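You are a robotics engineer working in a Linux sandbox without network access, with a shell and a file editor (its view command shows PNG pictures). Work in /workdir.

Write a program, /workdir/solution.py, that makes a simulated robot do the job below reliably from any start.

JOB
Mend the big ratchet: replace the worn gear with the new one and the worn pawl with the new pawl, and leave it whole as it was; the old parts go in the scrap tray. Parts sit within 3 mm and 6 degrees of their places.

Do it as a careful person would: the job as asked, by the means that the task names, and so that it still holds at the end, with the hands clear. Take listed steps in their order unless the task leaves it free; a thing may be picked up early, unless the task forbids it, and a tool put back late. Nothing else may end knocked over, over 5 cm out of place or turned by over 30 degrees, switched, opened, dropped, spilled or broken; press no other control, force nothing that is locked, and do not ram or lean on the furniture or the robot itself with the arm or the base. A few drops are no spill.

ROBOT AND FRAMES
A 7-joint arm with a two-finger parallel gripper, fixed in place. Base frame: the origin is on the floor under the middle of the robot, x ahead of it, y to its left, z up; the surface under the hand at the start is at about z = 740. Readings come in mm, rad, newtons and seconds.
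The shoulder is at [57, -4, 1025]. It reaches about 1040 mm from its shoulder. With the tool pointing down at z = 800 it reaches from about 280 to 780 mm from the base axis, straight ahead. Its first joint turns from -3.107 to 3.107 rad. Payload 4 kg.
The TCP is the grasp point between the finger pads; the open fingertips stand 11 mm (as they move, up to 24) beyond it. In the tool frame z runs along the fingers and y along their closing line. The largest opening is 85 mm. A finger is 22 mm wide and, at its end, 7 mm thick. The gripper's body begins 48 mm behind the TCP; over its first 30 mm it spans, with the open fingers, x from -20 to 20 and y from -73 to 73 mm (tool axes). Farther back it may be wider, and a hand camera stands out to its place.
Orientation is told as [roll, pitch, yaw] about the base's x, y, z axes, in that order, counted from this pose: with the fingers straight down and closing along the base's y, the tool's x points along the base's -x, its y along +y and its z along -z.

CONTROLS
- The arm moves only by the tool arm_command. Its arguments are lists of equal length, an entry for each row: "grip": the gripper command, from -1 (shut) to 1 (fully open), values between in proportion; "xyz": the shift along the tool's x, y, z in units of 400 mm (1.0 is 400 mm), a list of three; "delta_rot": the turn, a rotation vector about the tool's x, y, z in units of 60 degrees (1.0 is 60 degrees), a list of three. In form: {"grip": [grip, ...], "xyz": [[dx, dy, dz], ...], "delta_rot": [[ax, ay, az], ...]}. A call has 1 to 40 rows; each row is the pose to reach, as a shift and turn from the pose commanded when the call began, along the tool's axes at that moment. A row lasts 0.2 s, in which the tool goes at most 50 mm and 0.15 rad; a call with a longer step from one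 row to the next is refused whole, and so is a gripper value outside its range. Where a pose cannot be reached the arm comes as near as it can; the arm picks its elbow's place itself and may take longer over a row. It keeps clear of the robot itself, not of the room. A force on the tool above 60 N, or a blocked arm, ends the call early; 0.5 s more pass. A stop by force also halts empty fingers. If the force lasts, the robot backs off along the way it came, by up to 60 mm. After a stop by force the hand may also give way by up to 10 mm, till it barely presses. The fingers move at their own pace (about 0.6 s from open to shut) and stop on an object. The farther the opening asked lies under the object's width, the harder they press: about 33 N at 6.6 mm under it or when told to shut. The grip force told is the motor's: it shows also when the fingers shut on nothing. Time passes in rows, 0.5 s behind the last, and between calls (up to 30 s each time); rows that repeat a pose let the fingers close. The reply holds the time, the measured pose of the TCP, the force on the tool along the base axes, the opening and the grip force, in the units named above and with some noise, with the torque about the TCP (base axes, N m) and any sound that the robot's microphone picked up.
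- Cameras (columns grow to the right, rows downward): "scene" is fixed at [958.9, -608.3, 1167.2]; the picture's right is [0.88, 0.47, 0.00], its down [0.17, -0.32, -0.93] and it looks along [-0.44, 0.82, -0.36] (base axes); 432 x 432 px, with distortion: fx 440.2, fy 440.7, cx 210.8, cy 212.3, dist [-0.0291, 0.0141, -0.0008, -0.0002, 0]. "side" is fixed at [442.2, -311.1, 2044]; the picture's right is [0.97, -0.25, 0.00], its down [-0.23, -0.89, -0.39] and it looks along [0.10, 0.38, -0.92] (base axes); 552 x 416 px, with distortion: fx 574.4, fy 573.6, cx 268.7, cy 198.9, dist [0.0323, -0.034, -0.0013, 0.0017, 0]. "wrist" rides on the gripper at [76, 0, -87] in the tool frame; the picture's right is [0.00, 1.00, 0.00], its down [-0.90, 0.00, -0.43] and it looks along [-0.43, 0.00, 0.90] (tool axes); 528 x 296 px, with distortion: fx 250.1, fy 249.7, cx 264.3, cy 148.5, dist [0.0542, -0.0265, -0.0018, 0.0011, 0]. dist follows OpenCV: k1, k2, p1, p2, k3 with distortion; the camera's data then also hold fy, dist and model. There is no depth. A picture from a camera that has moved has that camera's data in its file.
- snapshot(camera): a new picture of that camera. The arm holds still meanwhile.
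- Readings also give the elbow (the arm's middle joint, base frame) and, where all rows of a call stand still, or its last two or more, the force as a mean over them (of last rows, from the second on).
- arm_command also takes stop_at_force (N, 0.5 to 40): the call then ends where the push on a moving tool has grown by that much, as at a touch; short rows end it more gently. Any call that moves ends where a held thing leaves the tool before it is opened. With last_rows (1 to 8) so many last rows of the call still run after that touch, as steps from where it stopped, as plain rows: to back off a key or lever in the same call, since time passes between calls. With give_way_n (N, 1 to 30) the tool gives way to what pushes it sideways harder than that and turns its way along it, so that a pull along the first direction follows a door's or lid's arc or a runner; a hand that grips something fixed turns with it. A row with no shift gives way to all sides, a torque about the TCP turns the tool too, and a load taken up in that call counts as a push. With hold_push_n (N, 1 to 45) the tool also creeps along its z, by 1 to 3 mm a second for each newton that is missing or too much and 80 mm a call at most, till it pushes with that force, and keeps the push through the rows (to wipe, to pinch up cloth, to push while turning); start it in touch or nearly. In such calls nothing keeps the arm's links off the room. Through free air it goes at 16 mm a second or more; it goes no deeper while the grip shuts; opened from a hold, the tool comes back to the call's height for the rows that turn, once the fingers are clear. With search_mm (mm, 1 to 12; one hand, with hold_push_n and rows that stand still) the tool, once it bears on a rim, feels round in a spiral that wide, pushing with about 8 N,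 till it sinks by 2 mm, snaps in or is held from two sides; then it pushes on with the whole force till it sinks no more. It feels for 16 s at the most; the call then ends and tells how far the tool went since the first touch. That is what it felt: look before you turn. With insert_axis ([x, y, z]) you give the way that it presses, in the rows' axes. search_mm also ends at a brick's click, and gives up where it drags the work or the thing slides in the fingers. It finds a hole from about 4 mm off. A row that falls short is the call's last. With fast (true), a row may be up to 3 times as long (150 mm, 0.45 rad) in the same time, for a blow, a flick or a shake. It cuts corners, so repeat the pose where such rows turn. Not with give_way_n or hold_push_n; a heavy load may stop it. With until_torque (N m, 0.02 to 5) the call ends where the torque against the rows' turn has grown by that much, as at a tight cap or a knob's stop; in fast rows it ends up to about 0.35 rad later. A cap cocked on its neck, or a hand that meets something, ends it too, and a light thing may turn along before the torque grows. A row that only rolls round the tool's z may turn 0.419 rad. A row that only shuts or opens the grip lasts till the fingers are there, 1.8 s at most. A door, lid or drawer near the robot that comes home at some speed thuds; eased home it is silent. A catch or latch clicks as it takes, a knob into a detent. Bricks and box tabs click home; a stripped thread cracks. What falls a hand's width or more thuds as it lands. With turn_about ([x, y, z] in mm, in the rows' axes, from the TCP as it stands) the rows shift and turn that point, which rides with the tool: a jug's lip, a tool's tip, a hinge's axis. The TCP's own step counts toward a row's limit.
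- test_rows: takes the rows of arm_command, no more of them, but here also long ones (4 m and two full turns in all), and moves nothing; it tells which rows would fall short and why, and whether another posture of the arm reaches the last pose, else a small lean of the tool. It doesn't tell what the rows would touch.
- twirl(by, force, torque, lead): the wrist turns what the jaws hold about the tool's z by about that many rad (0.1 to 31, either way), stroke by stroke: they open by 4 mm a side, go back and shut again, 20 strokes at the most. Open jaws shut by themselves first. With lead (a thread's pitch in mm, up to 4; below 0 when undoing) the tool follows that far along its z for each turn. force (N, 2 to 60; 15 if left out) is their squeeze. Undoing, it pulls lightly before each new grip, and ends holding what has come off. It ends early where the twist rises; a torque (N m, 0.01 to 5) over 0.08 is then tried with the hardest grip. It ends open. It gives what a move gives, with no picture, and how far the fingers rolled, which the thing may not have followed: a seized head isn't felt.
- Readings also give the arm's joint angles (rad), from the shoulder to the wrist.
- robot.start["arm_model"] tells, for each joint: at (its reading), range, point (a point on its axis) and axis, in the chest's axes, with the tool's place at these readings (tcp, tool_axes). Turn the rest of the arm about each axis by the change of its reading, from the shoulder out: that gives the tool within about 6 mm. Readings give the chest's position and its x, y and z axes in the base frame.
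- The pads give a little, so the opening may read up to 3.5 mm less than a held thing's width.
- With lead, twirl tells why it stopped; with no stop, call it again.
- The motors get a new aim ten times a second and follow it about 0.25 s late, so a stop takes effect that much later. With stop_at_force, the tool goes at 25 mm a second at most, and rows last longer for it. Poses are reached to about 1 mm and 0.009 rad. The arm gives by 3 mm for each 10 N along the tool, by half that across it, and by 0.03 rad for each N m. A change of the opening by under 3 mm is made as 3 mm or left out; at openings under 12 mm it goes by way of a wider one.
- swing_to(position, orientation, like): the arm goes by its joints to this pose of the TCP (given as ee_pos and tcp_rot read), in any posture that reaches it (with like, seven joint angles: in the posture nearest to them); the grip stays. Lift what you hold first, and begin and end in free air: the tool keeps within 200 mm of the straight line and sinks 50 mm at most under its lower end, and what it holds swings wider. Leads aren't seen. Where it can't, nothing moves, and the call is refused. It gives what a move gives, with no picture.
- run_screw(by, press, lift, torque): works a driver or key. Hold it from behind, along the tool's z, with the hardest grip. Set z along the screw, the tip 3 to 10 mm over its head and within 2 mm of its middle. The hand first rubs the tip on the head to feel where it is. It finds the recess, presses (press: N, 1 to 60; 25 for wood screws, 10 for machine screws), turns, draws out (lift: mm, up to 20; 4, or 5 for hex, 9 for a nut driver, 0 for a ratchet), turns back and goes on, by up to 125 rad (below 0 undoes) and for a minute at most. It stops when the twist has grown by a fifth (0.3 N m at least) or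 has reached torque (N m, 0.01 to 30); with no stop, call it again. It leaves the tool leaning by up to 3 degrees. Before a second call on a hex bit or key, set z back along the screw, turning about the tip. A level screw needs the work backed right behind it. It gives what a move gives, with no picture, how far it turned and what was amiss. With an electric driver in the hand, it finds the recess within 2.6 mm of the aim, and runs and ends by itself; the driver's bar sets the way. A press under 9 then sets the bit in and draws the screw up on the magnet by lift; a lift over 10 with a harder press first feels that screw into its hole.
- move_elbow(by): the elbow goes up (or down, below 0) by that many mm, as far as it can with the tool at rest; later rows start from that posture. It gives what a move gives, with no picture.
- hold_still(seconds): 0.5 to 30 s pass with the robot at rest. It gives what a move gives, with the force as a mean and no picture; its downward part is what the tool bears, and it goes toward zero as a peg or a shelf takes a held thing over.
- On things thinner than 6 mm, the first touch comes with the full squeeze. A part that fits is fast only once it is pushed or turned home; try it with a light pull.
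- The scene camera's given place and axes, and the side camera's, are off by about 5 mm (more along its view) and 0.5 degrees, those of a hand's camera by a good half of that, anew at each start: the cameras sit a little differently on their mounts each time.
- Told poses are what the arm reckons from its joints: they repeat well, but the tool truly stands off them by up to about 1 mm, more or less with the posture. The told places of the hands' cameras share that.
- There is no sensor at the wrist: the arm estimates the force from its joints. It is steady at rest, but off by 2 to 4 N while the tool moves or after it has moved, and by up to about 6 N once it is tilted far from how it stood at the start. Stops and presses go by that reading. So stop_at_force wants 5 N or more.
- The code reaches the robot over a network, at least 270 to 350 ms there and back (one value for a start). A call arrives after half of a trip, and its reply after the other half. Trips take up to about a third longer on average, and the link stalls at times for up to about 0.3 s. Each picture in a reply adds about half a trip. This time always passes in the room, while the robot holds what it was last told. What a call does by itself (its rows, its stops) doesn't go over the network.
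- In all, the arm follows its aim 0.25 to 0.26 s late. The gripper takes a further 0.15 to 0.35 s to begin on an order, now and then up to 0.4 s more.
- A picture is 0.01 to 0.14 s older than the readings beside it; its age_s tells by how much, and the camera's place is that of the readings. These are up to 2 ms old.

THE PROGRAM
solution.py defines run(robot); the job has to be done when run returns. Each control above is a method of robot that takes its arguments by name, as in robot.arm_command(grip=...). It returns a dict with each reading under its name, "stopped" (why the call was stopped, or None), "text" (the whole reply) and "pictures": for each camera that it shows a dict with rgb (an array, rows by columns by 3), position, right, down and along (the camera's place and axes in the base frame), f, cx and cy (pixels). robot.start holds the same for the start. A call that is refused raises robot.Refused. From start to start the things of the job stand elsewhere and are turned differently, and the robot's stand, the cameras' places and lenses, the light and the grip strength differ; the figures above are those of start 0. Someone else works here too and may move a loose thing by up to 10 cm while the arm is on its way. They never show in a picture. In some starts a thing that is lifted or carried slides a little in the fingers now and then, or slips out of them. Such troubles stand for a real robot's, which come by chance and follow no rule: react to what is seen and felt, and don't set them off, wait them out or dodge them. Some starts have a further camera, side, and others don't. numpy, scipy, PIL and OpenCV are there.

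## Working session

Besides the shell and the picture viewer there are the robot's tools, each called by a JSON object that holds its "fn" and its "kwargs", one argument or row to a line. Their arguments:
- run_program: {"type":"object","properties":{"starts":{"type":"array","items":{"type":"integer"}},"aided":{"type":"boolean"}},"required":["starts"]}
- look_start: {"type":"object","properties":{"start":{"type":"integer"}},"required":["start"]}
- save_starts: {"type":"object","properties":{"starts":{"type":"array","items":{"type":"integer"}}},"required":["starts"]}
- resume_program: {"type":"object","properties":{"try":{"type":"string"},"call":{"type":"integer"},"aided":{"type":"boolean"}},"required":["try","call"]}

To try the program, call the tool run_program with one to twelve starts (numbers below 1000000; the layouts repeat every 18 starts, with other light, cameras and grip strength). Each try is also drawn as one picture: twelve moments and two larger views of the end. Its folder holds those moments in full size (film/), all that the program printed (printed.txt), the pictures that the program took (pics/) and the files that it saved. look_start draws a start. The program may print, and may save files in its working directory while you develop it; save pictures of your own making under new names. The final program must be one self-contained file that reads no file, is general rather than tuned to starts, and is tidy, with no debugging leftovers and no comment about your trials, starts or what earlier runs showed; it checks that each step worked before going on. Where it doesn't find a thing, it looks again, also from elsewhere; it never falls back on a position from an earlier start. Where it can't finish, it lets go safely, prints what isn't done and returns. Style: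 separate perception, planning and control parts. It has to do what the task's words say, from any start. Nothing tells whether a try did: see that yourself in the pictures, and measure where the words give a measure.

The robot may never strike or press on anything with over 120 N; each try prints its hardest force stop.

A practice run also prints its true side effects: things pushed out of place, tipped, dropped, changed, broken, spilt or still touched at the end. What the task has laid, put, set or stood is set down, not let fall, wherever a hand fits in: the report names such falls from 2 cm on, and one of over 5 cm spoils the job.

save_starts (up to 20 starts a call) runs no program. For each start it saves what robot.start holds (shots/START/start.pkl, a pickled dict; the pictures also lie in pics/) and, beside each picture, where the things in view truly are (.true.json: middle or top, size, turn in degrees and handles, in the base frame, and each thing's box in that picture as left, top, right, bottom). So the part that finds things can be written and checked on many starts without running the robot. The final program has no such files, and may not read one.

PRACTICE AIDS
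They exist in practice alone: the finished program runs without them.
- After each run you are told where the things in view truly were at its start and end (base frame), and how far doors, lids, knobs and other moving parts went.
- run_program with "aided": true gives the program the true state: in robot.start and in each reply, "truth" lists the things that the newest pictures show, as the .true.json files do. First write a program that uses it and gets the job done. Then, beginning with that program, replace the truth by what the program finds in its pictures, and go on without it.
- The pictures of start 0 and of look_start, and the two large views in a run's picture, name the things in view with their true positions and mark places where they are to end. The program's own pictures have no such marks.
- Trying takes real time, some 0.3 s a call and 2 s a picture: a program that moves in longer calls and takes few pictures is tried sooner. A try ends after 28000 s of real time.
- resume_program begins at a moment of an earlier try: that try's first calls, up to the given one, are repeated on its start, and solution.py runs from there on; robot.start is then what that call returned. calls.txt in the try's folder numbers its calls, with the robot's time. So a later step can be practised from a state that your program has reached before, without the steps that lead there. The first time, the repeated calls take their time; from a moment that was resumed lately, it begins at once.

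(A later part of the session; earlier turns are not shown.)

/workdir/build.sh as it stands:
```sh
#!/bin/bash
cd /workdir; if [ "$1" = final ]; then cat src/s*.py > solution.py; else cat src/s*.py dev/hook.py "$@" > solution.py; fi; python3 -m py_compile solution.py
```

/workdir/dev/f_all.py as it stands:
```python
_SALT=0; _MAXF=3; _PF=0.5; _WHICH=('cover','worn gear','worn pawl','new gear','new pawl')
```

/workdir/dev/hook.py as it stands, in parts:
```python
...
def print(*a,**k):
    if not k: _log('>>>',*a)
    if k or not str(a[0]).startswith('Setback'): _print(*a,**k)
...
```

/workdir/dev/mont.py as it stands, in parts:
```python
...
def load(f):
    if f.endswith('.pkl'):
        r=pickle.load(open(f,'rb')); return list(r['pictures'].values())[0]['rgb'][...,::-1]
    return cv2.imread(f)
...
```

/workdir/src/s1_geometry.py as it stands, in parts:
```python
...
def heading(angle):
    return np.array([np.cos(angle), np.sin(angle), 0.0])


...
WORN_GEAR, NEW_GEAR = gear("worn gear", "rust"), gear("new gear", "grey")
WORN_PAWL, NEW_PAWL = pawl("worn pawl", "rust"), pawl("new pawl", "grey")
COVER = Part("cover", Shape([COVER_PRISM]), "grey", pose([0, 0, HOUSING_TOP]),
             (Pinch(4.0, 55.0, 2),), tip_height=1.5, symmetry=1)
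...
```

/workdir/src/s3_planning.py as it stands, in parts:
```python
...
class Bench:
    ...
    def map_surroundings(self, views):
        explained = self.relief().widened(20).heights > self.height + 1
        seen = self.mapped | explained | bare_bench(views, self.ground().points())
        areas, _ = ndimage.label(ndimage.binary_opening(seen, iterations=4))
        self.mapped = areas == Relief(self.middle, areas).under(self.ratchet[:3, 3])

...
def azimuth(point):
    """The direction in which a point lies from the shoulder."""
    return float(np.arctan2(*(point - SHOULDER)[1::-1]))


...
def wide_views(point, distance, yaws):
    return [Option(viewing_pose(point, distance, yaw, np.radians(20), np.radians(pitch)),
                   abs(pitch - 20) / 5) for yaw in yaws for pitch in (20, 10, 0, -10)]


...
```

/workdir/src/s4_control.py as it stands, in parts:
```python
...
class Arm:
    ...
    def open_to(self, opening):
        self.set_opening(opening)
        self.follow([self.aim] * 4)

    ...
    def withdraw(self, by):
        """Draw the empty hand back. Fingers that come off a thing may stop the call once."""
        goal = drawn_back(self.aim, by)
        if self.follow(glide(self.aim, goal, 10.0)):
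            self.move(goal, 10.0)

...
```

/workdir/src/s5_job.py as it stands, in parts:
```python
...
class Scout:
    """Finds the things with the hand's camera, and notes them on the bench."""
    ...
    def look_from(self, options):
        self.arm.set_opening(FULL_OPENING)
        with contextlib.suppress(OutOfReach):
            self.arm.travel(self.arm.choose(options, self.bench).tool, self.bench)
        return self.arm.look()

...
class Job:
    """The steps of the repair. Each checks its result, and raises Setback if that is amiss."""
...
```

```bash
cd /workdir; grep "EVENT\|>>>\| ! " runs/018_start31/log.txt | cut -c1-150; cat > dev/mkresume.py <<'E'
# usage: mkresume.py case.pkl step_index  -> dev/res.py
import sys,pickle,numpy as np,os,glob
c=pickle.load(open(sys.argv[1],'rb')); d=os.path.dirname(sys.argv[1])
mount=pickle.load(open('%s/v%03d.pkl'%(d,c['views'][-1]),'rb'))['mount']
L=lambda a:'np.array(%s)'%np.round(a,5).tolist()
open('/workdir/dev/res.py','w').write(f'''

def _resumed(self,_p,_f):
    b=self.bench; b.height={c['height']}; b.ratchet={L(c['ratchet'])}; b.tray={L(c['tray'])}; self.arm.mount[:]={L(mount)}
    byname={{p.name:p for p in (COVER,WORN_GEAR,WORN_PAWL,NEW_GEAR,NEW_PAWL)}}
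    b.parts={{byname[k]:v for k,v in {{{', '.join('%r: %s'%(k,L(v)) for k,v in c['parts'].items())}}}.items()}}
    b.middle=b.ratchet[:3,3]+80*heading(azimuth(b.ratchet[:3,3]))
    self.arm.open_to(85); self.arm.withdraw(60)
    b.map_surroundings([self.scout.look_from(wide_views(b.middle,460,[azimuth(b.middle)+t])) for t in (-np.pi,-np.pi/2)])
_steps=Job.steps
def _later(step): return lambda part,first: step(part,False)
Job.steps=lambda self:[('resume',lambda p,f:_resumed(self,p,f),None)]+[(w,_later(s) if i==0 else s,p) for i,(w,s,p) in enumerate(_steps(self)[{sys.argv[2]}:{sys.argv[3] if len(sys.argv)>3 else ''}])]
Scout.measure_pocket=lambda self:None
''')
E
python3 dev/mkresume.py runs/017_start31/case118.pkl 5 6; ./build.sh dev/res.py
```

```text
#25 t69   !  ['heard: pop'] [429.4, 208.5, 783.4] 54.9 [-0.9, -0.9, -2.4]
#69 t167 >>> FAULT new pawl 6 15
#70 t170 EVENT new pawl since #69: [602.0, 347.0, 762.0] -> [602.0, 344.0, 761.0] tool d[ 4. 36. 23.] tilt 0->0 z [740.0, 783.0]
#71 t171 >>> Setback: dropped on purpose
#99 t237 >>> FAULT new gear 15 22
#100 t241 EVENT new gear since #99: [445.0, 489.0, 765.0] -> [518.0, 447.0, 756.0] tool d[ -27. -115.   67.] tilt 0->107 z [731.0, 782.0]
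#101 t243 >>> Setback: dropped on purpose
#120 t287 >>> FAULT new gear 28 29
#121 t294 EVENT new gear since #120: [518.0, 447.0, 756.0] -> [525.0, 146.0, 757.0] tool d[-13.   7.  27.] tilt 106->101 z [728.0, 786.0]
#122 t296 >>> Setback: dropped on purpose
#145 t355 EVENT new gear since #144: [569.0, 77.0, 770.0] -> [558.0, 84.0, 765.0] tool d[-12.  -0.  -7.] tilt 20->0 z [740.0, 790.0]
#193 t468   !  ['heard: snap'] [512.9, 273.1, 807.4] 31.3 [-1.3, -5.7, 16.5]
#195 t472 >>> The ratchet is mended.
```

{"fn": "resume_program", "kwargs": {
  "try": "017_start31",
  "call": 109,
  "aided": true
}}

```text
start 31: the program ran to its end; ended at 462 s after 85 calls; force stops 0; side effects: none; picture: runs/019_start31/film.png
truly, at the start (base frame, mm): new pawl middle [602.0, 347.0, 761.0], turned -49.0 degrees; new gear middle [445.0, 489.0, 765.0], turned -61.0 degrees; ratchet cover middle [515.0, 270.0, 780.0], turned -45.0 degrees; worn gear middle [506.0, 279.0, 782.0], turned -45.0 degrees; worn pawl middle [528.0, 257.0, 778.0], turned -45.0 degrees; scrap tray top [389.0, 361.0, 744.0], turned -45.0 degrees; scrap tray middle [389.0, 361.0, 756.0], turned -45.0 degrees
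truly, at the end (base frame, mm): new pawl middle [528.0, 256.0, 778.0], turned -46.0 degrees; new gear middle [445.0, 489.0, 765.0], turned -61.0 degrees; ratchet cover middle [434.0, 200.0, 744.0], turned -60.0 degrees; worn gear middle [371.0, 341.0, 769.0], turned -60.0 degrees; worn pawl middle [414.0, 382.0, 765.0], turned -59.0 degrees; scrap tray top [389.0, 361.0, 744.0], turned -45.0 degrees; scrap tray middle [389.0, 361.0, 756.0], turned -45.0 degrees; leaflet middle [799.0, 438.0, 873.0], turned -56.0 degrees
The ratchet is mended.
```

```bash
cd /workdir; cat runs/019_start31/log.txt | cut -c1-170
```

```text
#9 t286 standing new pawl 1 [529.0 256.5 756.1] y-46.2 t0.0 e0.33 c0.97 ERR [-26.5  66.1  26.6] TRUE y138.0 t90
#11 t291 standing new pawl 2 [556.5 208.3 774.1] y51.8 t0.0 e0.18 c0.50 ERR [ 1.  16.7 44.6] TRUE y138.0 t90
#16 t304 tumbled new pawl [540.4 174.7 749.5] y48.1 t89.4 e0.32 c0.83 ERR [ 0.3 -0.8 -0.6] TRUE y138.0 t90 6s
#19 t320 EVENT new pawl since #18: [555.0, 191.0, 751.0] -> [525.0, 178.0, 751.0] tool d[-10.  -2.  -5.] tilt 90->89 z [740.0, 761.0]
#20 t322 >>> Setback: the new pawl had to be dragged into the open
#23 t325 standing new pawl 1 [518.9 168.1 739.1] y47.5 t0.0 e0.27 c0.96 ERR [-5.6 -9.5  9.6] TRUE y-132.0 t90
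#26 t331 standing new pawl 2 [517.0 169.7 739.1] y46.4 t0.0 e0.26 c0.95 ERR [-7.5 -7.9  9.6] TRUE y-132.0 t90
#33 t346 tumbled new pawl [509.7 160.5 750.2] y47.3 t91.6 e0.53 c0.95 ERR [ 0.3 -0.7 -0.6] TRUE y-132.0 t90 7s
#37 t364 confirm new pawl [509.7 160.5 750.0] y47.1 t91.2 e0.47 ERR [ 0.4 -0.7 -0.7] TRUE y-132.0 t90
#46 t380 grasped new pawl 12.4 lean 10
#55 t398 lower new pawl True 0.1 pitch 65 ERR [ 0.4  0.4 -0.9] TRUE y-19.0 t23
#56 t400 EVENT new pawl since #55: [567.0, 78.0, 764.0] -> [555.0, 84.0, 761.0] tool d[ -8.   1. -11.] tilt 23->0 z [740.0, 783.0]
#60 t408 standing new pawl 1 [556.4 83.2 739.1] y-19.6 t0.0 e0.49 c0.94 ERR [ 0.6 -0.5 -0.4] TRUE y-22.0 t0
#63 t414 standing new pawl 2 [555.9 82.6 739.1] y-22.6 t0.0 e0.53 c0.93 ERR [ 0.2 -1.1 -0.4] TRUE y-22.0 t0
#65 t420 confirm new pawl [556.0 82.9 739.1] y-22.0 t0.0 e0.54 ERR [ 0.3 -0.8 -0.4] TRUE y-22.0 t0
#71 t432 grasped new pawl 12.1 lean 0
#78 t448 EVENT new pawl since #77: [527.0, 256.0, 819.0] -> [528.0, 257.0, 779.0] tool d[0. 1. 3.] tilt 1->1 z [757.0, 801.0]
#78 t448 lower new pawl True 3.8 pitch 0 ERR [ 0.3 -0.3 -1.4] TRUE y-46.0 t1
#84 t460 top 0.1
#85 t462 >>> The ratchet is mended.
#85 t462 END cpu 18
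```

```bash
cd /workdir; ./build.sh dev/fault.py dev/f_all.py; cat > dev/ev.sh <<'E'
#!/bin/bash
# condensed events of a batch
for d in /workdir/runs/$1_*; do echo "== ${d##*/}"; grep "EVENT\|>>>\| ! \|tumbled" $d/log.txt | grep -v "heard: pop'\] \[\|heard: snap\|is mended\|on purpose\|EVENT scrap" | sed -E 's/ since #[0-9]+//; s/tool d\[[^]]*\] //; s/ z \[[^]]*\]//; s/\.0//g; s/ t[0-9]+ / /; s/>>> //; s/tumbled ([a-z ]+) \[[^]]*\] y[^ ]+/tumbled \1/; s/; the commanded pose is//' | cut -c1-150; done
E
chmod +x dev/ev.sh
```

```text
(no output)
```

{"fn": "run_program", "kwargs": {
  "starts": [32,33,34,35,36,37,38,40,41,42,44,47],
  "aided": true
}}

```text
start 32: the program ran to its end; ended at 362 s after 165 calls; force stops 0; side effects: none; picture: runs/020_start32/film.png
truly, at the start (base frame, mm): new pawl middle [540.0, 327.0, 761.0], turned -16.0 degrees; new gear middle [493.0, 382.0, 765.0], turned 125.0 degrees; ratchet cover middle [479.0, 235.0, 780.0], turned -45.0 degrees; worn gear middle [470.0, 244.0, 782.0], turned -45.0 degrees; worn pawl middle [492.0, 222.0, 778.0], turned -45.0 degrees; scrap tray top [353.0, 325.0, 744.0], turned -45.0 degrees; scrap tray middle [353.0, 325.0, 756.0], turned -45.0 degrees
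truly, at the end (base frame, mm): new pawl middle [493.0, 221.0, 778.0], turned -46.0 degrees; new gear middle [470.0, 244.0, 782.0], turned 45.0 degrees; ratchet cover middle [479.0, 235.0, 780.0], turned -45.0 degrees; worn gear middle [335.0, 305.0, 769.0], turned -30.0 degrees; worn pawl middle [378.0, 346.0, 765.0], turned -30.0 degrees; scrap tray top [354.0, 325.0, 744.0], turned -45.0 degrees; scrap tray middle [354.0, 325.0, 756.0], turned -45.0 degrees; leaflet middle [796.0, 438.0, 873.0], turned -34.0 degrees
The ratchet is mended.

start 33: the program ran to its end; ended at 453 s after 185 calls; force stops 0; side effects: none; picture: runs/020_start33/film.png
truly, at the start (base frame, mm): new pawl middle [660.0, 315.0, 761.0], turned -19.0 degrees; new gear middle [597.0, 415.0, 765.0], turned -72.0 degrees; ratchet cover middle [515.0, 270.0, 780.0], turned -45.0 degrees; worn gear middle [506.0, 279.0, 782.0], turned -45.0 degrees; worn pawl middle [528.0, 257.0, 778.0], turned -45.0 degrees; scrap tray top [389.0, 361.0, 744.0], turned -45.0 degrees; scrap tray middle [389.0, 361.0, 756.0], turned -45.0 degrees
truly, at the end (base frame, mm): new pawl middle [528.0, 258.0, 778.0], turned -46.0 degrees; new gear middle [506.0, 280.0, 782.0], turned -45.0 degrees; ratchet cover middle [515.0, 270.0, 780.0], turned -45.0 degrees; worn gear middle [371.0, 340.0, 769.0], turned -30.0 degrees; worn pawl middle [413.0, 382.0, 765.0], turned -30.0 degrees; scrap tray top [389.0, 361.0, 744.0], turned -45.0 degrees; scrap tray middle [389.0, 361.0, 756.0], turned -45.0 degrees; leaflet middle [782.0, 578.0, 873.0], turned -48.0 degrees
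The ratchet is mended.

start 34: the program ran to its end; ended at 652 s after 248 calls; force stops 0; side effects: none; picture: runs/020_start34/film.png
truly, at the start (base frame, mm): new pawl middle [640.0, 226.0, 761.0], turned -131.0 degrees; new gear middle [507.0, 455.0, 765.0], turned -126.0 degrees; ratchet cover middle [550.0, 235.0, 780.0], turned -45.0 degrees; worn gear middle [541.0, 244.0, 782.0], turned -45.0 degrees; worn pawl middle [563.0, 222.0, 778.0], turned -45.0 degrees; scrap tray top [424.0, 325.0, 744.0], turned -45.0 degrees
truly, at the end (base frame, mm): new pawl middle [564.0, 222.0, 778.0], turned -45.0 degrees; new gear middle [541.0, 245.0, 782.0], turned -45.0 degrees; ratchet cover middle [550.0, 235.0, 780.0], turned -45.0 degrees; worn gear middle [406.0, 304.0, 769.0], turned -60.0 degrees; worn pawl middle [448.0, 347.0, 765.0], turned -30.0 degrees; scrap tray top [424.0, 325.0, 744.0], turned -45.0 degrees; scrap tray middle [424.0, 325.0, 756.0], turned -45.0 degrees; leaflet middle [857.0, 435.0, 873.0], turned -36.0 degrees
The ratchet is mended.

start 35: the program ran to its end; ended at 489 s after 204 calls; force stops 0; side effects: none; picture: runs/020_start35/film.png
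truly, at the start (base frame, mm): new pawl middle [707.0, 336.0, 761.0], turned 76.0 degrees; new gear middle [651.0, 313.0, 765.0], turned 49.0 degrees; ratchet cover middle [515.0, 270.0, 780.0], turned -45.0 degrees; worn gear middle [506.0, 279.0, 782.0], turned -45.0 degrees; worn pawl middle [528.0, 257.0, 778.0], turned -45.0 degrees; scrap tray top [389.0, 361.0, 744.0], turned -45.0 degrees
truly, at the end (base frame, mm): new pawl middle [528.0, 257.0, 778.0], turned -44.0 degrees; new gear middle [506.0, 280.0, 782.0], turned -46.0 degrees; ratchet cover middle [515.0, 270.0, 780.0], turned -45.0 degrees; worn gear middle [369.0, 341.0, 769.0], turned -60.0 degrees; worn pawl middle [414.0, 382.0, 765.0], turned -60.0 degrees; scrap tray top [389.0, 361.0, 744.0], turned -45.0 degrees; scrap tray middle [389.0, 361.0, 756.0], turned -45.0 degrees; leaflet middle [758.0, 588.0, 873.0], turned -45.0 degrees
The ratchet is mended.

start 36: the program ran to its end; ended at 1281 s after 599 calls; force stops 0; side effects: none; picture: runs/020_start36/film.png
truly, at the start (base frame, mm): new pawl middle [553.0, 202.0, 761.0], turned -145.0 degrees; new gear middle [507.0, 455.0, 765.0], turned -103.0 degrees; ratchet cover middle [479.0, 164.0, 780.0], turned -45.0 degrees; worn gear middle [470.0, 173.0, 782.0], turned -45.0 degrees; worn pawl middle [492.0, 151.0, 778.0], turned -45.0 degrees; scrap tray top [354.0, 255.0, 744.0], turned -45.0 degrees; scrap tray middle [354.0, 255.0, 756.0], turned -45.0 degrees; work shorts middle [158.0, 653.0, 743.0], its own corners (two of the hem, then the upper outer ends) [[214.0, 260.0, 746.0], [-235.0, 709.0, 746.0], [188.0, 964.0, 747.0], [466.0, 685.0, 750.0]], the middle of its top edge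 [329.0, 824.0, 743.0], 100% lying open
truly, at the end (base frame, mm): new pawl middle [493.0, 151.0, 778.0], turned -44.0 degrees; new gear middle [471.0, 174.0, 782.0], turned -134.0 degrees; ratchet cover middle [480.0, 165.0, 780.0], turned -45.0 degrees; worn gear middle [325.0, 231.0, 769.0], turned 120.0 degrees; worn pawl middle [365.0, 277.0, 765.0], turned -30.0 degrees; scrap tray top [343.0, 259.0, 744.0], turned -48.0 degrees; scrap tray middle [343.0, 259.0, 756.0], turned -48.0 degrees; leaflet middle [822.0, 403.0, 873.0], turned -44.0 degrees
Not done: put the cover back on

start 37: the program ran to its end; ended at 744 s after 302 calls; force stops 0; side effects: none; picture: runs/020_start37/film.png
truly, at the start (base frame, mm): new pawl middle [663.0, 401.0, 761.0], turned 106.0 degrees; new gear middle [520.0, 497.0, 765.0], turned 90.0 degrees; ratchet cover middle [550.0, 306.0, 780.0], turned -45.0 degrees; worn gear middle [541.0, 315.0, 782.0], turned -45.0 degrees; worn pawl middle [563.0, 292.0, 778.0], turned -45.0 degrees; scrap tray top [424.0, 396.0, 744.0], turned -45.0 degrees
truly, at the end (base frame, mm): new pawl middle [663.0, 401.0, 761.0], turned 106.0 degrees; new gear middle [520.0, 497.0, 765.0], turned 90.0 degrees; ratchet cover middle [467.0, 241.0, 744.0], turned -29.0 degrees; worn gear middle [404.0, 375.0, 769.0], turned -30.0 degrees; worn pawl middle [444.0, 302.0, 750.0], turned -28.0 degrees; scrap tray top [424.0, 396.0, 744.0], turned -45.0 degrees; scrap tray middle [424.0, 396.0, 756.0], turned -45.0 degrees
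Not done: put the worn pawl in the scrap tray; measure the empty housing; fit the new pawl; fit the new gear; put the cover back on

start 38: the program ran to its end; ended at 633 s after 248 calls; force stops 0; side effects: none; picture: runs/020_start38/film.png
truly, at the start (base frame, mm): new pawl middle [644.0, 110.0, 761.0], turned -137.0 degrees; new gear middle [537.0, 338.0, 765.0], turned -67.0 degrees; ratchet cover middle [479.0, 164.0, 780.0], turned -45.0 degrees; worn gear middle [470.0, 173.0, 782.0], turned -45.0 degrees; worn pawl middle [492.0, 151.0, 778.0], turned -45.0 degrees; scrap tray top [354.0, 255.0, 744.0], turned -45.0 degrees; scrap tray middle [354.0, 255.0, 756.0], turned -45.0 degrees
truly, at the end (base frame, mm): new pawl middle [493.0, 150.0, 778.0], turned -45.0 degrees; new gear middle [470.0, 173.0, 782.0], turned -135.0 degrees; ratchet cover middle [479.0, 164.0, 780.0], turned -45.0 degrees; worn gear middle [330.0, 231.0, 769.0], turned -31.0 degrees; worn pawl middle [376.0, 273.0, 765.0], turned -60.0 degrees; scrap tray top [354.0, 255.0, 744.0], turned -45.0 degrees; scrap tray middle [354.0, 255.0, 756.0], turned -45.0 degrees; leaflet middle [765.0, 449.0, 873.0], turned -44.0 degrees
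The ratchet is mended.

start 40: the program ran to its end; ended at 411 s after 173 calls; force stops 0; side effects: none; picture: runs/020_start40/film.png
truly, at the start (base frame, mm): new pawl middle [568.0, 140.0, 761.0], turned -44.0 degrees; new gear middle [563.0, 293.0, 765.0], turned -146.0 degrees; ratchet cover middle [479.0, 164.0, 780.0], turned -45.0 degrees; worn gear middle [470.0, 173.0, 782.0], turned -45.0 degrees; worn pawl middle [492.0, 151.0, 778.0], turned -45.0 degrees; scrap tray top [354.0, 255.0, 744.0], turned -45.0 degrees
truly, at the end (base frame, mm): new pawl middle [493.0, 151.0, 778.0], turned -46.0 degrees; new gear middle [471.0, 174.0, 782.0], turned 135.0 degrees; ratchet cover middle [479.0, 164.0, 780.0], turned -45.0 degrees; worn gear middle [376.0, 275.0, 769.0], turned 0.0 degrees; worn pawl middle [331.0, 233.0, 765.0], turned -30.0 degrees; scrap tray top [352.0, 255.0, 744.0], turned -46.0 degrees; scrap tray middle [352.0, 255.0, 756.0], turned -46.0 degrees; leaflet middle [809.0, 382.0, 873.0], turned -45.0 degrees
The ratchet is mended.

start 41: the program ran to its end; ended at 361 s after 148 calls; force stops 0; side effects: none; picture: runs/020_start41/film.png
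truly, at the start (base frame, mm): new pawl middle [517.0, 359.0, 761.0], turned -1.0 degrees; new gear middle [554.0, 286.0, 765.0], turned 33.0 degrees; ratchet cover middle [409.0, 305.0, 780.0], turned -45.0 degrees; worn gear middle [400.0, 315.0, 782.0], turned -45.0 degrees; worn pawl middle [422.0, 292.0, 778.0], turned -45.0 degrees; scrap tray top [283.0, 396.0, 744.0], turned -45.0 degrees; scrap tray middle [283.0, 396.0, 756.0], turned -45.0 degrees; work shorts middle [87.0, 794.0, 743.0], its own corners (two of the hem, then the upper outer ends) [[143.0, 402.0, 746.0], [-306.0, 850.0, 746.0], [117.0, 1105.0, 747.0], [395.0, 827.0, 750.0]], the middle of its top edge [258.0, 965.0, 743.0], 100% lying open
truly, at the end (base frame, mm): new pawl middle [422.0, 293.0, 778.0], turned -45.0 degrees; new gear middle [399.0, 315.0, 782.0], turned -45.0 degrees; ratchet cover middle [409.0, 305.0, 780.0], turned -45.0 degrees; worn gear middle [234.0, 393.0, 763.0], turned -157.0 degrees; worn pawl middle [321.0, 381.0, 765.0], turned -57.0 degrees; scrap tray top [283.0, 396.0, 744.0], turned -45.0 degrees; scrap tray middle [283.0, 396.0, 756.0], turned -45.0 degrees; leaflet middle [560.0, 556.0, 873.0], turned -34.0 degrees
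The ratchet is mended.

start 42: the program crashed; ended at 1652 s after 568 calls; force stops 0; side effects: none; picture: runs/020_start42/film.png
truly, at the start (base frame, mm): new pawl middle [640.0, 280.0, 761.0], turned -113.0 degrees; new gear middle [452.0, 508.0, 765.0], turned -96.0 degrees; ratchet cover middle [479.0, 306.0, 780.0], turned -45.0 degrees; worn gear middle [470.0, 315.0, 782.0], turned -45.0 degrees; worn pawl middle [492.0, 292.0, 778.0], turned -45.0 degrees; scrap tray top [353.0, 396.0, 744.0], turned -45.0 degrees; scrap tray middle [353.0, 396.0, 756.0], turned -45.0 degrees; work shorts middle [158.0, 794.0, 743.0], its own corners (two of the hem, then the upper outer ends) [[214.0, 402.0, 746.0], [-235.0, 850.0, 746.0], [188.0, 1105.0, 747.0], [466.0, 827.0, 750.0]], the middle of its top edge [329.0, 965.0, 743.0], 100% lying open
truly, at the end (base frame, mm): new pawl middle [640.0, 280.0, 761.0], turned -113.0 degrees; new gear middle [523.0, 459.0, 765.0], turned -97.0 degrees; ratchet cover middle [480.0, 306.0, 781.0], turned -47.0 degrees; worn gear middle [471.0, 315.0, 782.0], turned -41.0 degrees; worn pawl middle [493.0, 293.0, 778.0], turned -44.0 degrees; scrap tray top [353.0, 396.0, 744.0], turned -45.0 degrees; leaflet middle [773.0, 471.0, 873.0], turned -34.0 degrees; scrap tray middle [353.0, 396.0, 756.0], turned -45.0 degrees
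Traceback (most recent call last):
  File "solution.py", line 1797, in run
    _run(_Spy(robot))
    ~~~~^^^^^^^^^^^^^
  File "solution.py", line 1722, in run
    while steps and job.persist(*steps[0][1:]):
                    ~~~~~~~~~~~^^^^^^^^^^^^^^^
  File "solution.py", line 1705, in persist
    step(part, attempt == 0)
    ~~~~^^^^^^^^^^^^^^^^^^^^
  File "solution.py", line 1662, in take_cover_off
    self.hand.pick_up(cover, views)
    ~~~~~~~~~~~~~~~~~^^^^^^^^^^^^^^
  File "solution.py", line 1492, in pick_up
    if len(self.failed_grips) > 1 or is_cramped(bench, part, grip):
                                     ~~~~~~~~~~^^^^^^^^^^^^^^^^^^^
  File "solution.py", line 1032, in is_cramped
    return bench.obstacles(part).clearance(apply(grip.tool, hand_points(grip.opening))) < -1
                                                 ^^^^^^^^^
AttributeError: 'NoneType' object has no attribute 'tool'

start 44: the program ran to its end; ended at 331 s after 151 calls; force stops 0; side effects: none; picture: runs/020_start44/film.png
truly, at the start (base frame, mm): new pawl middle [478.0, 412.0, 761.0], turned -76.0 degrees; new gear middle [341.0, 213.0, 765.0], turned 43.0 degrees; ratchet cover middle [373.0, 270.0, 780.0], turned -45.0 degrees; worn gear middle [364.0, 279.0, 782.0], turned -45.0 degrees; worn pawl middle [386.0, 257.0, 778.0], turned -45.0 degrees; scrap tray top [247.0, 361.0, 744.0], turned -45.0 degrees
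truly, at the end (base frame, mm): new pawl middle [478.0, 412.0, 761.0], turned -76.0 degrees; new gear middle [341.0, 213.0, 765.0], turned 43.0 degrees; ratchet cover middle [373.0, 270.0, 780.0], turned -45.0 degrees; worn gear middle [365.0, 279.0, 782.0], turned -46.0 degrees; worn pawl middle [386.0, 257.0, 778.0], turned -45.0 degrees; scrap tray top [247.0, 361.0, 744.0], turned -45.0 degrees; scrap tray middle [247.0, 361.0, 756.0], turned -45.0 degrees; leaflet middle [735.0, 427.0, 873.0], turned -50.0 degrees
Not done: take the cover off; put the worn gear in the scrap tray; put the worn pawl in the scrap tray; measure the empty housing; fit the new pawl; fit the new gear; put the cover back on

start 47: the program ran to its end; ended at 479 s after 208 calls; force stops 0; side effects: none; picture: runs/020_start47/film.png
truly, at the start (base frame, mm): new pawl middle [218.0, 498.0, 761.0], turned 36.0 degrees; new gear middle [358.0, 551.0, 765.0], turned -16.0 degrees; ratchet cover middle [273.0, 405.0, 780.0], turned 0.0 degrees; worn gear middle [260.0, 405.0, 782.0], turned 0.0 degrees; worn pawl middle [292.0, 405.0, 778.0], turned 0.0 degrees; scrap tray top [120.0, 380.0, 744.0], turned 0.0 degrees; scrap tray middle [120.0, 380.0, 756.0], turned 0.0 degrees
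truly, at the end (base frame, mm): new pawl middle [291.0, 406.0, 778.0], turned 0.0 degrees; new gear middle [260.0, 405.0, 782.0], turned -90.0 degrees; ratchet cover middle [273.0, 405.0, 780.0], turned 1.0 degrees; worn gear middle [122.0, 350.0, 769.0], turned -17.0 degrees; worn pawl middle [118.0, 409.0, 765.0], turned -3.0 degrees; scrap tray top [121.0, 380.0, 744.0], turned 0.0 degrees; scrap tray middle [121.0, 380.0, 756.0], turned 0.0 degrees; leaflet middle [304.0, 781.0, 873.0], turned -10.0 degrees
The ratchet is mended.
```

```bash
cd /workdir; dev/ev.sh 020 | awk '/^==/{n=0} {n++; if(n<=22) print}' | cut -c1-135
```

```text
== 020_start32
#23 FAULT cover 18 19
#24 EVENT ratchet cover: [479, 235, 780] -> [415, 183, 744] tilt 0->0
#33 Setback: the cover had to be dragged into the open
== 020_start33
#22 FAULT cover 9 19
#33 tumbled cover t56.6 e0.21 c08 ERR [  63.3 -102.9    5.3] TRUE y-47 t0 7s
#38   !  ['out of reach, approached as far as the arm can: row 12 (row 12: joint 4 at its end (1 is at the shoulder); short by 11 mm an
#40   !  ['out of reach, approached as far as the arm can: row 2 (row 2: joint 4 at its end (1 is at the shoulder); short by 7 mm and 0
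#42   !  ['out of reach, approached as far as the arm can: row 3 (row 3: joint 4 at its end (1 is at the shoulder); short by 5 mm and 0
#43 tumbled cover t25.8 e0.30 c0.89 ERR [ 94.4 405.2 -18.2] TRUE y-47 t0 7s
#45 Setback: the cover is not where it was
#48   !  ['out of reach, approached as far as the arm can: row 6 (row 6: joint 4 at its end (1 is at the shoulder); short by 18 mm and 
#54   !  ['out of reach, approached as far as the arm can: row 7 (row 7: joint 4 at its end (1 is at the shoulder); short by 4 mm and 0
#56   !  ['out of reach, approached as far as the arm can: row 3 (row 3: joint 4 at its end (1 is at the shoulder); short by 6 mm and 0
#58   !  ['out of reach, approached as far as the arm can: row 3 (row 3: joint 4 at its end (1 is at the shoulder); short by 3 mm and 0
#59 tumbled cover t44.5 e0.27 c0.79 ERR [192.1 282.7 -18.7] TRUE y-47 t0 8s
#137 FAULT new gear 6 18
#183   ! stopped in row 3: the held thing left the tool  [] [511.4, 273.9, 817.9] 34.3 [1, 0.1, -1.8]
== 020_start34
#22 FAULT cover 13 19
#23 EVENT ratchet cover: [550, 235, 780] -> [508, 85, 744] tilt 0->0
#29 EVENT leaflet: [849, 422, 873] -> [857, 435, 873] tilt 0->0
#41 tumbled cover t23.4 e0.21 c0.22 ERR [121.   97.   35.2] TRUE y6 t0 8s
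#50 tumbled cover t57.5 e0.14 c08 ERR [ 65.2 160.   53.7] TRUE y6 t0 8s
#61 tumbled cover t54.6 e0.21 c0.23 ERR [140.4  27.5  59.9] TRUE y6 t0 8s
#70 tumbled cover t54.1 e0.26 c0.30 ERR [141.4  79.3  62.3] TRUE y6 t0 8s
#81 tumbled cover t53.6 e0.27 c0.20 ERR [125.1  91.3  50.4] TRUE y6 t0 8s
#92 tumbled cover t57.6 e0.24 c0.19 ERR [99.6 66.3 49.5] TRUE y6 t0 8s
#101 tumbled cover t57.3 e0.19 c0.36 ERR [200.7 -23.1  52.1] TRUE y6 t0 7s
#114 tumbled cover t58.9 e0.24 c0.34 ERR [129.7  43.6  54.8] TRUE y6 t0 8s
#114 Setback: the cover was not found
#125 FAULT worn gear 9 20
#138 tumbled worn gear t108.5 e0.13 c06 ERR [-34.1  58.2 -25.3] TRUE y-46 t0 4s
#150 FAULT worn gear 4 20
== 020_start35
#52 FAULT worn pawl 5 21
#79   !  ['out of reach, approached as far as the arm can: row 14 (row 14: joint 4 at its end (1 is at the shoulder); short by 7 mm and
#107 FAULT new gear 16 18
#108 EVENT new gear: [651, 314, 765] -> [620, 249, 758] tilt 0->101
#118 tumbled new gear t128.7 e0.13 c0.46 ERR [-126.7   37.3   14.7] TRUE y-81 t101 4s
#129 tumbled new gear t101.3 e0.50 c0.94 ERR [-0.1  0.2 -0.6] TRUE y-81 t101 5s
#142 EVENT new gear: [571, 78, 770] -> [554, 92, 765] tilt 24->0
#154 FAULT new gear 12 22
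#155 EVENT new gear: [554, 92, 765] -> [531, 167, 765] tilt 0->0
== 020_start36
#21 FAULT cover 14 20
#22 EVENT new pawl: [553, 202, 761] -> [563, 203, 761] tilt 0->0
#22 EVENT ratchet cover: [479, 164, 780] -> [540, 248, 744] tilt 0->180
#33 FAULT worn gear 14 20
#34 EVENT worn gear: [471, 174, 782] -> [451, 246, 757] tilt 0->106
#46 tumbled worn gear t106.4 e0.46 c0.90 ERR [-0.1  0.5 -1. ] TRUE y-111 t107 5s
#49 EVENT worn gear: [452, 246, 756] -> [476, 277, 757] tilt 106->102
#50 EVENT worn gear: [476, 277, 757] -> [471, 281, 756] tilt 102->107
#50 Setback: the worn gear had to be dragged into the open
#65 tumbled worn gear t106.7 e0.47 c0.90 ERR [-0.4  0.1 -2. ] TRUE y-111 t107 5s
#86 EVENT worn gear: [321, 236, 773] -> [325, 231, 769] tilt 14->0
#118 FAULT new pawl 16 21
#119 EVENT new pawl: [563, 204, 762] -> [560, 134, 751] tilt 0->90
#129 tumbled new pawl t90.9 e0.48 c0.95 ERR [-0.   0.3 -1.3] TRUE y-172 t90 7s
#133 Setback: the new pawl had to be dragged into the open
#146 tumbled new pawl t91.3 e0.54 c0.94 ERR [-0.3  0.  -1.1] TRUE y-172 t90 7s
#162 EVENT new pawl: [605, 184, 764] -> [594, 192, 761] tilt 24->0
#237   ! stopped in row 4: the held thing left the tool  [] [476.7, 167.3, 813] 34.4 [0.3, -1.2, 0]
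#238 Setback: the cover did not snap home
#262   ! stopped in row 2: the held thing left the tool  [] [478.9, 169.2, 806.6] 34.9 [0.8, 0.2, 4.1]
#271 Setback: the cover did not snap home
== 020_start37
#6   !  ['out of reach, approached as far as the arm can: row 15 (row 15: joint 4, 6 at its end (1 is at the shoulder); short by 4 mm a
#47 FAULT worn pawl 17 21
#48 EVENT worn pawl: [563, 293, 779] -> [486, 336, 750] tilt 0->90
#60 tumbled worn pawl t89.5 e0.54 c0.87 ERR [-0.   0.5 -1.2] TRUE y-30 t90 8s
#63 EVENT worn pawl: [486, 336, 750] -> [472, 330, 749] tilt 90->97
#64 Setback: the worn pawl had to be dragged into the open
#75 tumbled worn pawl t87.8 e0.49 c0.91 ERR [ 0.3  1.1 -0.8] TRUE y-29 t90 8s
#81 Setback: the fingers met something on the way to the worn pawl
#92 tumbled worn pawl t90.6 e0.44 c0.88 ERR [ 0.4  1.  -0.9] TRUE y-29 t90 8s
#96 Setback: the worn pawl had to be dragged into the open
#112 tumbled worn pawl t89.4 e0.51 c0.89 ERR [ 0.3  0.2 -0.9] TRUE y-29 t90 9s
#122 Setback: the fingers met something on the way to the worn pawl
#135 tumbled worn pawl t87.6 e0.48 c0.90 ERR [ 0.4  0.1 -0.9] TRUE y-29 t90 8s
#139 Setback: the worn pawl had to be dragged into the open
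#155 tumbled worn pawl t87.8 e0.28 c0.59 ERR [12.6 21.9  0.1] TRUE y-29 t90 7s
#171 tumbled worn pawl t89 e0.49 c0.86 ERR [ 0.7  0.6 -1.2] TRUE y-29 t90 8s
#183 Setback: the fingers met something on the way to the worn pawl
#198 tumbled worn pawl t90.7 e0.44 c0.85 ERR [ 1.   0.7 -0.4] TRUE y-29 t90 7s
#203 Setback: the worn pawl had to be dragged into the open
#219 tumbled worn pawl t89.7 e0.48 c0.87 ERR [-0.   0.7 -1.2] TRUE y-29 t90 7s
#232 Setback: the fingers met something on the way to the worn pawl
== 020_start38
#34 FAULT worn gear 3 20
#49 FAULT worn gear 12 21
#50 EVENT worn gear: [471, 174, 782] -> [477, 167, 792] tilt 0->40
#62 tumbled worn gear t109.8 e0.15 c06 ERR [-83.9  21.9 -36.6] TRUE y-42 t40 5s
#73 tumbled worn gear t43.1 e0.30 c0.74 ERR [-0.3  0.8 -1. ] TRUE y-42 t40 5s
#80 FAULT worn gear 6 21
#93 tumbled worn gear t38.8 e0.27 c0.82 ERR [-0.4  0.2 -2.9] TRUE y-30 t39 5s
#104 tumbled worn gear t108 e0.17 c03 ERR [-53.8  95.5 -37.1] TRUE y-30 t39 5s
#113 tumbled worn gear t93.2 e0.14 c04 ERR [-93.5  41.2  -8.5] TRUE y-30 t39 5s
#124 tumbled worn gear t107.5 e0.10 c04 ERR [-148.6   -1.7  -13.7] TRUE y-30 t39 5s
#135 tumbled worn gear t141.4 e0.15 c03 ERR [-99.7 153.4 -26.1] TRUE y-30 t39 5s
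#150 tumbled worn gear t39.8 e0.30 c0.79 ERR [-0.6  0.2 -2.5] TRUE y-30 t39 5s
== 020_start40
#36 FAULT worn gear 12 20
#37 EVENT worn gear: [471, 173, 782] -> [427, 209, 765] tilt 0->0
#50 FAULT worn gear 7 16
#64 FAULT worn gear 4 18
#77 tumbled worn gear t0.4 e0.42 c0.89 ERR [ 0.8 -0.1 -0.5] TRUE y15 t0 5s
#137 EVENT new gear: [563, 292, 765] -> [470, 173, 826] tilt 0->0
== 020_start41
#22 FAULT cover 12 19
#23 EVENT ratchet cover: [409, 305, 780] -> [465, 366, 744] tilt 0->0
#33 Setback: the cover had to be dragged into the open
#48 FAULT worn gear 17 20
#49 EVENT worn gear: [399, 315, 782] -> [234, 393, 763] tilt 0->90
#61 tumbled worn gear t89.9 e0.51 c0.92 ERR [-0.1 -0.5 -0.6] TRUE y-157 t90 5s
#67 FAULT worn pawl 20 21
#68 EVENT worn pawl: [422, 292, 779] -> [321, 381, 765] tilt 0->0
== 020_start42
#24 FAULT cover 9 18
#35 tumbled cover t54.8 e0.19 c0.20 ERR [ 58.5 -89.7  15.3] TRUE y-44 t0 8s
#46 tumbled cover t55 e0.21 c0.24 ERR [ 100.  -124.8   22.8] TRUE y-44 t0 8s
#55 tumbled cover t54.2 e0.23 c0.38 ERR [ 79.8 -57.   17.2] TRUE y-44 t0 8s
#68 Setback: the fingers missed the cover
#80 Setback: the fingers missed the cover
#89 tumbled cover t0.4 e0.32 c0.40 ERR [-0.   0.6 -1.2] TRUE y-44 t0 7s
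#96 FAULT cover 5 19
#110 Setback: the fingers missed the cover
#119 tumbled cover t10.4 e0.26 c0.39 ERR [-0.8 -0.3  3.6] TRUE y-47 t0 8s
#126 EVENT new gear: [452, 508, 765] -> [523, 459, 765] tilt 0->0
#138 tumbled cover t9.4 e0.23 c0.33 ERR [ 62.5 152.3 -37.2] TRUE y-47 t0 8s
#147 tumbled cover t53.1 e0.25 c0.12 ERR [ 83.  -58.6  16.5] TRUE y-47 t0 7s
#156 tumbled cover t40.9 e0.17 c0.21 ERR [ 50.4 -82.3  -5.1] TRUE y-47 t0 7s
#169 tumbled cover t11.6 e0.22 c0.48 ERR [ 56.8 166.4 -30.8] TRUE y-47 t0 7s
#180 tumbled cover t54.3 e0.21 c0.20 ERR [  92.7 -120.    23. ] TRUE y-47 t0 7s
#193 tumbled cover t55.9 e0.27 c0.27 ERR [ 166.6 -155.1   15.7] TRUE y-47 t0 7s
#206 tumbled cover t33.6 e0.17 c0.21 ERR [ 60.2 -97.    7.7] TRUE y-47 t0 7s
#206 Setback: the cover was not found
#215 tumbled cover t19 e0.25 c0.38 ERR [-0.6 -0.3  7.2] TRUE y-47 t0 7s
#234 tumbled cover t13 e0.21 c0.34 ERR [ 61.  141.3 -29.9] TRUE y-47 t0 7s
== 020_start44
#9   !  ['out of reach, approached as far as the arm can: row 1 (row 1: joint 1 at its end (1 is at the shoulder); short by 2 mm and 05
#23   !  ['out of reach, approached as far as the arm can: row 4 (row 4: joint 1 at its end (1 is at the shoulder); short by 3 mm and 0
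#23 Setback: the arm fell short of a pose
#33   !  ['out of reach, approached as far as the arm can: row 11 (row 11: joint 1 at its end (1 is at the shoulder); short by 3 mm and
#33 Setback: the arm fell short of a pose
#34   !  ['out of reach, approached as far as the arm can: row 5 (row 5: joint 1 at its end (1 is at the shoulder); short by 13 mm and 
#45 Setback: the fingers missed the cover
#59 Setback: the fingers missed the cover
#60   !  ['out of reach, approached as far as the arm can: row 3 (row 3: joint 1 at its end (1 is at the shoulder); short by 11 mm and 
#71 Setback: the fingers missed the cover
#83 Setback: the fingers missed the cover
#84   !  ['out of reach, approached as far as the arm can: row 3 (row 3: joint 1 at its end (1 is at the shoulder); short by 15 mm and 
#96 Setback: the fingers missed the cover
#109 Setback: the fingers missed the cover
#110   !  ['out of reach, approached as far as the arm can: row 3 (row 3: joint 1 at its end (1 is at the shoulder); short by 14 mm and
#118   !  ['out of reach, approached as far as the arm can: row 9 (row 9: joint 1 at its end (1 is at the shoulder); short by 4 mm and 
#118 Setback: the arm fell short of a pose
#128   !  ['out of reach, approached as far as the arm can: row 10 (row 10: joint 1 at its end (1 is at the shoulder); short by 3 mm an
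#128 Setback: the arm fell short of a pose
#129   !  ['out of reach, approached as far as the arm can: row 5 (row 5: joint 1 at its end (1 is at the shoulder); short by 15 mm and
#140 Setback: the fingers missed the cover
== 020_start47
#23 FAULT cover 6 19
#46 FAULT worn gear 10 20
#47 EVENT worn gear: [260, 405, 782] -> [268, 394, 787] tilt 0->63
#59 tumbled worn gear t63.6 e0.41 c0.82 ERR [-0.7  1.  -0.3] TRUE y34 t63 5s
#74   !  ['out of reach, approached as far as the arm can: row 2 (row 2: joint 6 at its end (1 is at the shoulder); short by 19 mm and 
#74 Setback: the arm fell short of a pose
#75   !  ['out of reach, approached as far as the arm can: row 1 (row 1: joint 6 at its end (1 is at the shoulder); short by 9 mm and 0
#77   !  ['out of reach, approached as far as the arm can: row 1 (row 1: joint 6 at its end (1 is at the shoulder); short by 7 mm and 0
#79   !  ['out of reach, approached as far as the arm can: row 1 (row 1: joint 6 at its end (1 is at the shoulder); short by 11 mm and 
#81   !  ['out of reach, approached as far as the arm can: row 1 (row 1: joint 6 at its end (1 is at the shoulder); short by 7 mm and 0
#81 Setback: the arm fell short of a pose
#82   !  ['out of reach, approached as far as the arm can: row 1 (row 1: joint 6 at its end (1 is at the shoulder); short by 3 mm and 0
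#84   !  ['out of reach, approached as far as the arm can: row 1 (row 1: joint 6 at its end (1 is at the shoulder); short by 6 mm and 0
#120 EVENT new pawl: [217, 499, 762] -> [291, 406, 815] tilt 0->1
#141 FAULT new gear 17 19
#142 EVENT new gear: [358, 551, 765] -> [286, 459, 770] tilt 0->29
#152 tumbled new gear t29.9 e0.48 c0.96 ERR [-0.1  0.6 -0.3] TRUE y-88 t29 5s
```

```bash
cd /workdir; head -12 runs/020_start44/log.txt | cut -c1-260; head -c 1500 runs/020_start44/calls.txt; ls runs/020_start44 | head -8; python3 - <<'E'
import pickle,glob
for s in range(18):
    st=pickle.load(open('/workdir/shots/%d/start.pkl'%s,'rb'))
    print(s,st['joint angles'],st['ee_pos'],st['tcp_rot'],st['elbow'])
st=pickle.load(open('/workdir/shots/8/start.pkl','rb'))
print(st['arm_model'])
E
```

```text
#9 t24   !  ['out of reach, approached as far as the arm can: row 1 (row 1: joint 1 at its end (1 is at the shoulder); short by 2.0 mm and 0.052 rad)'] [358.8, 290.8, 862.2] 85.1 [-0.2, -2.3, 2.1]
#17 t40 top 2.6
#17 t40 calibrated [364.0 279.4 739.0] y-45.1 t0.0 [0.68, 0.65, 0.64, 0.66, 0.73, 0.68]
#17 t40 cands new gear [340.4 214.0 739.0] y43.7 t0.0 e0.47 c0.90 | [549.8 528.2 739.0] y89.7 t0.0 e0.27 c0.91 | [477.3 412.2 739.0] y50.9 t0.0 e0.29 c0.26 | ERR [-0.6  1.  -1. ] TRUE y43.0 t0
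#17 t40 cands new pawl [479.1 410.8 739.0] y-76.0 t0.0 e0.46 c0.78 | [538.9 528.1 739.0] y-159.4 t0.0 e0.35 c0.88 | [562.8 89.3 774.0] y-91.7 t0.0 e0.23 c0.35 | ERR [ 1.  -0.5 -0.5] TRUE y-76.0 t0
#23 t58   !  ['out of reach, approached as far as the arm can: row 4 (row 4: joint 1 at its end (1 is at the shoulder); short by 3.0 mm and 0.0 rad)'] [363.9, 278.2, 816.9] 69.2 [1.0, 0.0, 0.5]
#23 t58 >>> Setback: the arm fell short of a pose
#25 t60 standing cover 1 [366.0 280.1 783.0] y-48.0 t0.0 e0.52 c0.82 ERR [1.6 0.4 7. ] TRUE y-45.0 t0
#27 t65 standing cover 2 [366.6 280.3 783.0] y-50.2 t0.0 e0.49 c0.75 ERR [1.9 0.3 7. ] TRUE y-45.0 t0
#29 t70 confirm cover [366.0 280.3 783.0] y-49.2 t0.0 e0.47 ERR [1.5 0.4 7. ] TRUE y-45.0 t0
#33 t78   !  ['out of reach, approached as far as the arm can: row 11 (row 11: joint 1 at its end (1 is at the shoulder); short by 3.0 mm and 0.0 rad)'] [366.2, 279.0, 807.4] 69.2 [0.9, -0.3, 0.8]
#33 t78 >>> Setback: the arm fell short of a pose
1 1.1 s arm_command
2 5.2 s arm_command
3 5.5 s snapshot
4 11.4 s arm_command
5 11.7 s snapshot
6 16.5 s arm_command
7 16.8 s snapshot
8 22.9 s arm_command
9 24.0 s arm_command
10 24.3 s snapshot
11 28.3 s arm_command
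12 28.6 s snapshot
13 33.0 s arm_command
14 33.3 s snapshot
15 35.9 s arm_command
16 39.3 s arm_command
17 40.5 s arm_command
18 49.7 s arm_command
19 51.7 s arm_command
20 53.4 s arm_command
21 54.7 s arm_command
22 56.1 s arm_command
23 57.7 s arm_command
24 60.1 s arm_command
25 60.4 s snapshot
26 64.9 s arm_command
27 65.2 s snapshot
28 70.1 s arm_command
29 70.4 s snapshot
30 72.6 s arm_command
31 74.2 s arm_command
32 75.5 s arm_command
33 78.5 s arm_command
34 80.3 s arm_command
35 80.6 s snapshot
36 85.1 s arm_command
37 85.4 s snapshot
38 90.6 s arm_command
39 90.9 s snapshot
40 93.1 s arm_command
41 94.8 s arm_command
42 97.9 s arm_command
43 100.5 s arm_command
44 103.3 s arm_command
45 105.2 s arm_command
46 107.0 s arm_command
47 107.3 s snapshot
48 111.8 s arm_command
49 112.2 s snapshot
50 117.1 s arm_command
51 117.4 s snapshot
52 119.7 s arm_command
53 121.3 s arm_command
54 122.5 s arm_command
55 123.7 s arm_command
56 126.7 s arm_command
57 129.3 s arm_command
58 131.6 s arm_command
59 133.4 s arm_command
60 134.9 s arm_command
61 135.2 s snapshot
62 139.7 s arm_command
63 140.0 s snapshot
64 144.9 s arm_command
65 145.2 s snapshot
66 147.5 s arm_command
67 149.1 s arm_command
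68 152.2 s arm_command
69 154.6 s arm_command
70 157.5 s arm_commancalls.txt
film
film.png
log.txt
pics
printed.txt
solution.py
v003.pkl
0 [-0.604, 0.415, -1.286, 1.623, 0.41, 1.41, 2.414] [418.9, 108.2, 1054.8] [-0.005, -0.004, 0.0] [190.1, -100.8, 1412.1]
1 [0.553, 0.45, -0.115, 1.246, 0.051, 1.447, 2.48] [460.1, 289.1, 1055.8] [0.0, 0.0, 0.002] [218.0, 90.9, 1404.1]
2 [0.04, 0.281, -0.583, 1.496, 0.155, 1.412, 2.513] [420.6, 186.4, 1071.9] [0.0, 0.0, 0.0] [172.9, -2.0, 1430.0]
3 [-0.136, 0.532, -0.796, 1.196, 0.372, 1.557, 2.553] [523.8, 144.4, 1077.7] [-0.002, 0.002, 0.002] [266.9, -36.1, 1389.9]
4 [-0.23, 0.288, -0.803, 1.792, 0.225, 1.155, 2.498] [397.2, 144.7, 994.8] [0.0, 0.0, 0.0] [171.1, -33.0, 1429.0]
5 [0.812, 0.269, -0.023, 1.539, 0.005, 1.333, 2.307] [340.6, 308.7, 1047.4] [0.0, 0.0, 0.0] [141.0, 77.1, 1430.2]
6 [-0.527, 0.433, -1.211, 1.428, 0.405, 1.552, 2.484] [448.3, 103.1, 1096.5] [0.0, 0.0, 0.002] [202.9, -94.2, 1409.1]
7 [1.018, 0.269, 0.033, 1.415, -0.009, 1.457, 2.159] [291.1, 355.9, 1085.4] [0.0, 0.0, 0.002] [122.9, 92.0, 1430.2]
8 [0.396, 0.443, 0.778, 1.545, -0.319, 1.286, -2.717] [509.9, -53.3, 1003.0] [0.0, 0.0, 0.0] [233.1, 65.0, 1402.9]
9 [0.651, 0.244, -0.133, 1.468, 0.033, 1.431, 2.356] [359.7, 281.7, 1080.4] [0.0, 0.0, -0.002] [144.0, 57.0, 1432.9]
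10 [1.059, 0.349, -0.131, 1.623, 0.051, 1.169, 1.941] [233.9, 396.1, 988.9] [0.002, -0.002, 0.001] [135.1, 121.9, 1420.0]
11 [0.764, 0.335, -0.052, 1.532, 0.017, 1.274, 2.323] [364.2, 316.3, 1021.2] [0.002, -0.002, 0.0] [162.9, 92.0, 1422.1]
12 [1.196, 0.288, 0.056, 1.391, -0.016, 1.463, 2.002] [233.4, 396.2, 1085.0] [0.0, 0.0, 0.0] [109.0, 109.0, 1427.8]
13 [1.307, 0.11, -0.01, 1.606, 0.002, 1.428, 1.822] [148.0, 345.8, 1088.5] [0.0, 0.0, 0.0] [77.2, 43.1, 1443.1]
14 [-0.579, 0.44, -1.124, 1.588, 0.403, 1.372, 2.553] [453.3, 73.2, 1038.5] [-0.002, 0.0, 0.0] [199.9, -102.9, 1407.8]
15 [0.213, 0.272, -0.531, 1.41, 0.136, 1.496, 2.405] [396.5, 233.4, 1098.6] [0.0, 0.0, 0.002] [169.0, 17.1, 1431.1]
16 [-0.548, 0.426, -1.169, 1.484, 0.391, 1.491, 2.52] [450.6, 91.6, 1077.7] [0.0, 0.0, 0.0] [199.1, -96.1, 1409.9]
17 [1.065, 0.29, -0.051, 1.447, 0.014, 1.405, 2.026] [253.2, 383.9, 1066.7] [0.0, 0.0, 0.0] [122.9, 102.0, 1428.1]
{'at': [0.39671, 0.44314, 0.77859, 1.54427, -0.3194, 1.28596, -2.71765], 'range': [[-3.05433, 3.05433], [-2.19911, 2.19911], [-3.05433, 3.05433], [0.03491, 2.53073], [-3.05433, 3.05433], [-2.04204, 2.04204], [-3.05433, 3.05433]], 'point': [[60.0, 0.0, -128.4], [62.1, -5.0, 0.0], [147.7, 24.0, 190.1], [232.9, 64.6, 378.2], [417.2, -11.9, 317.7], [509.9, -53.6, 287.9], [510.0, -53.4, 120.4]], 'axis': [[0.0, 0.0, 1.0], [-0.3863, 0.9224, 0.0], [-0.3955, -0.1656, -0.9034], [0.3101, 0.9017, -0.3011], [-0.8747, 0.3947, 0.2811], [0.4114, 0.9115, 0.0003], [0.0, -0.0003, 1.0]], 'slides': [False, False, False, False, False, False, False], 'tcp': [510.0, -53.3, -21.6], 'tool_axes': [[-1.0, 0.0, 0.0], [0.0, 1.0, 0.0003], [0.0, 0.0003, -1.0]]}
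```

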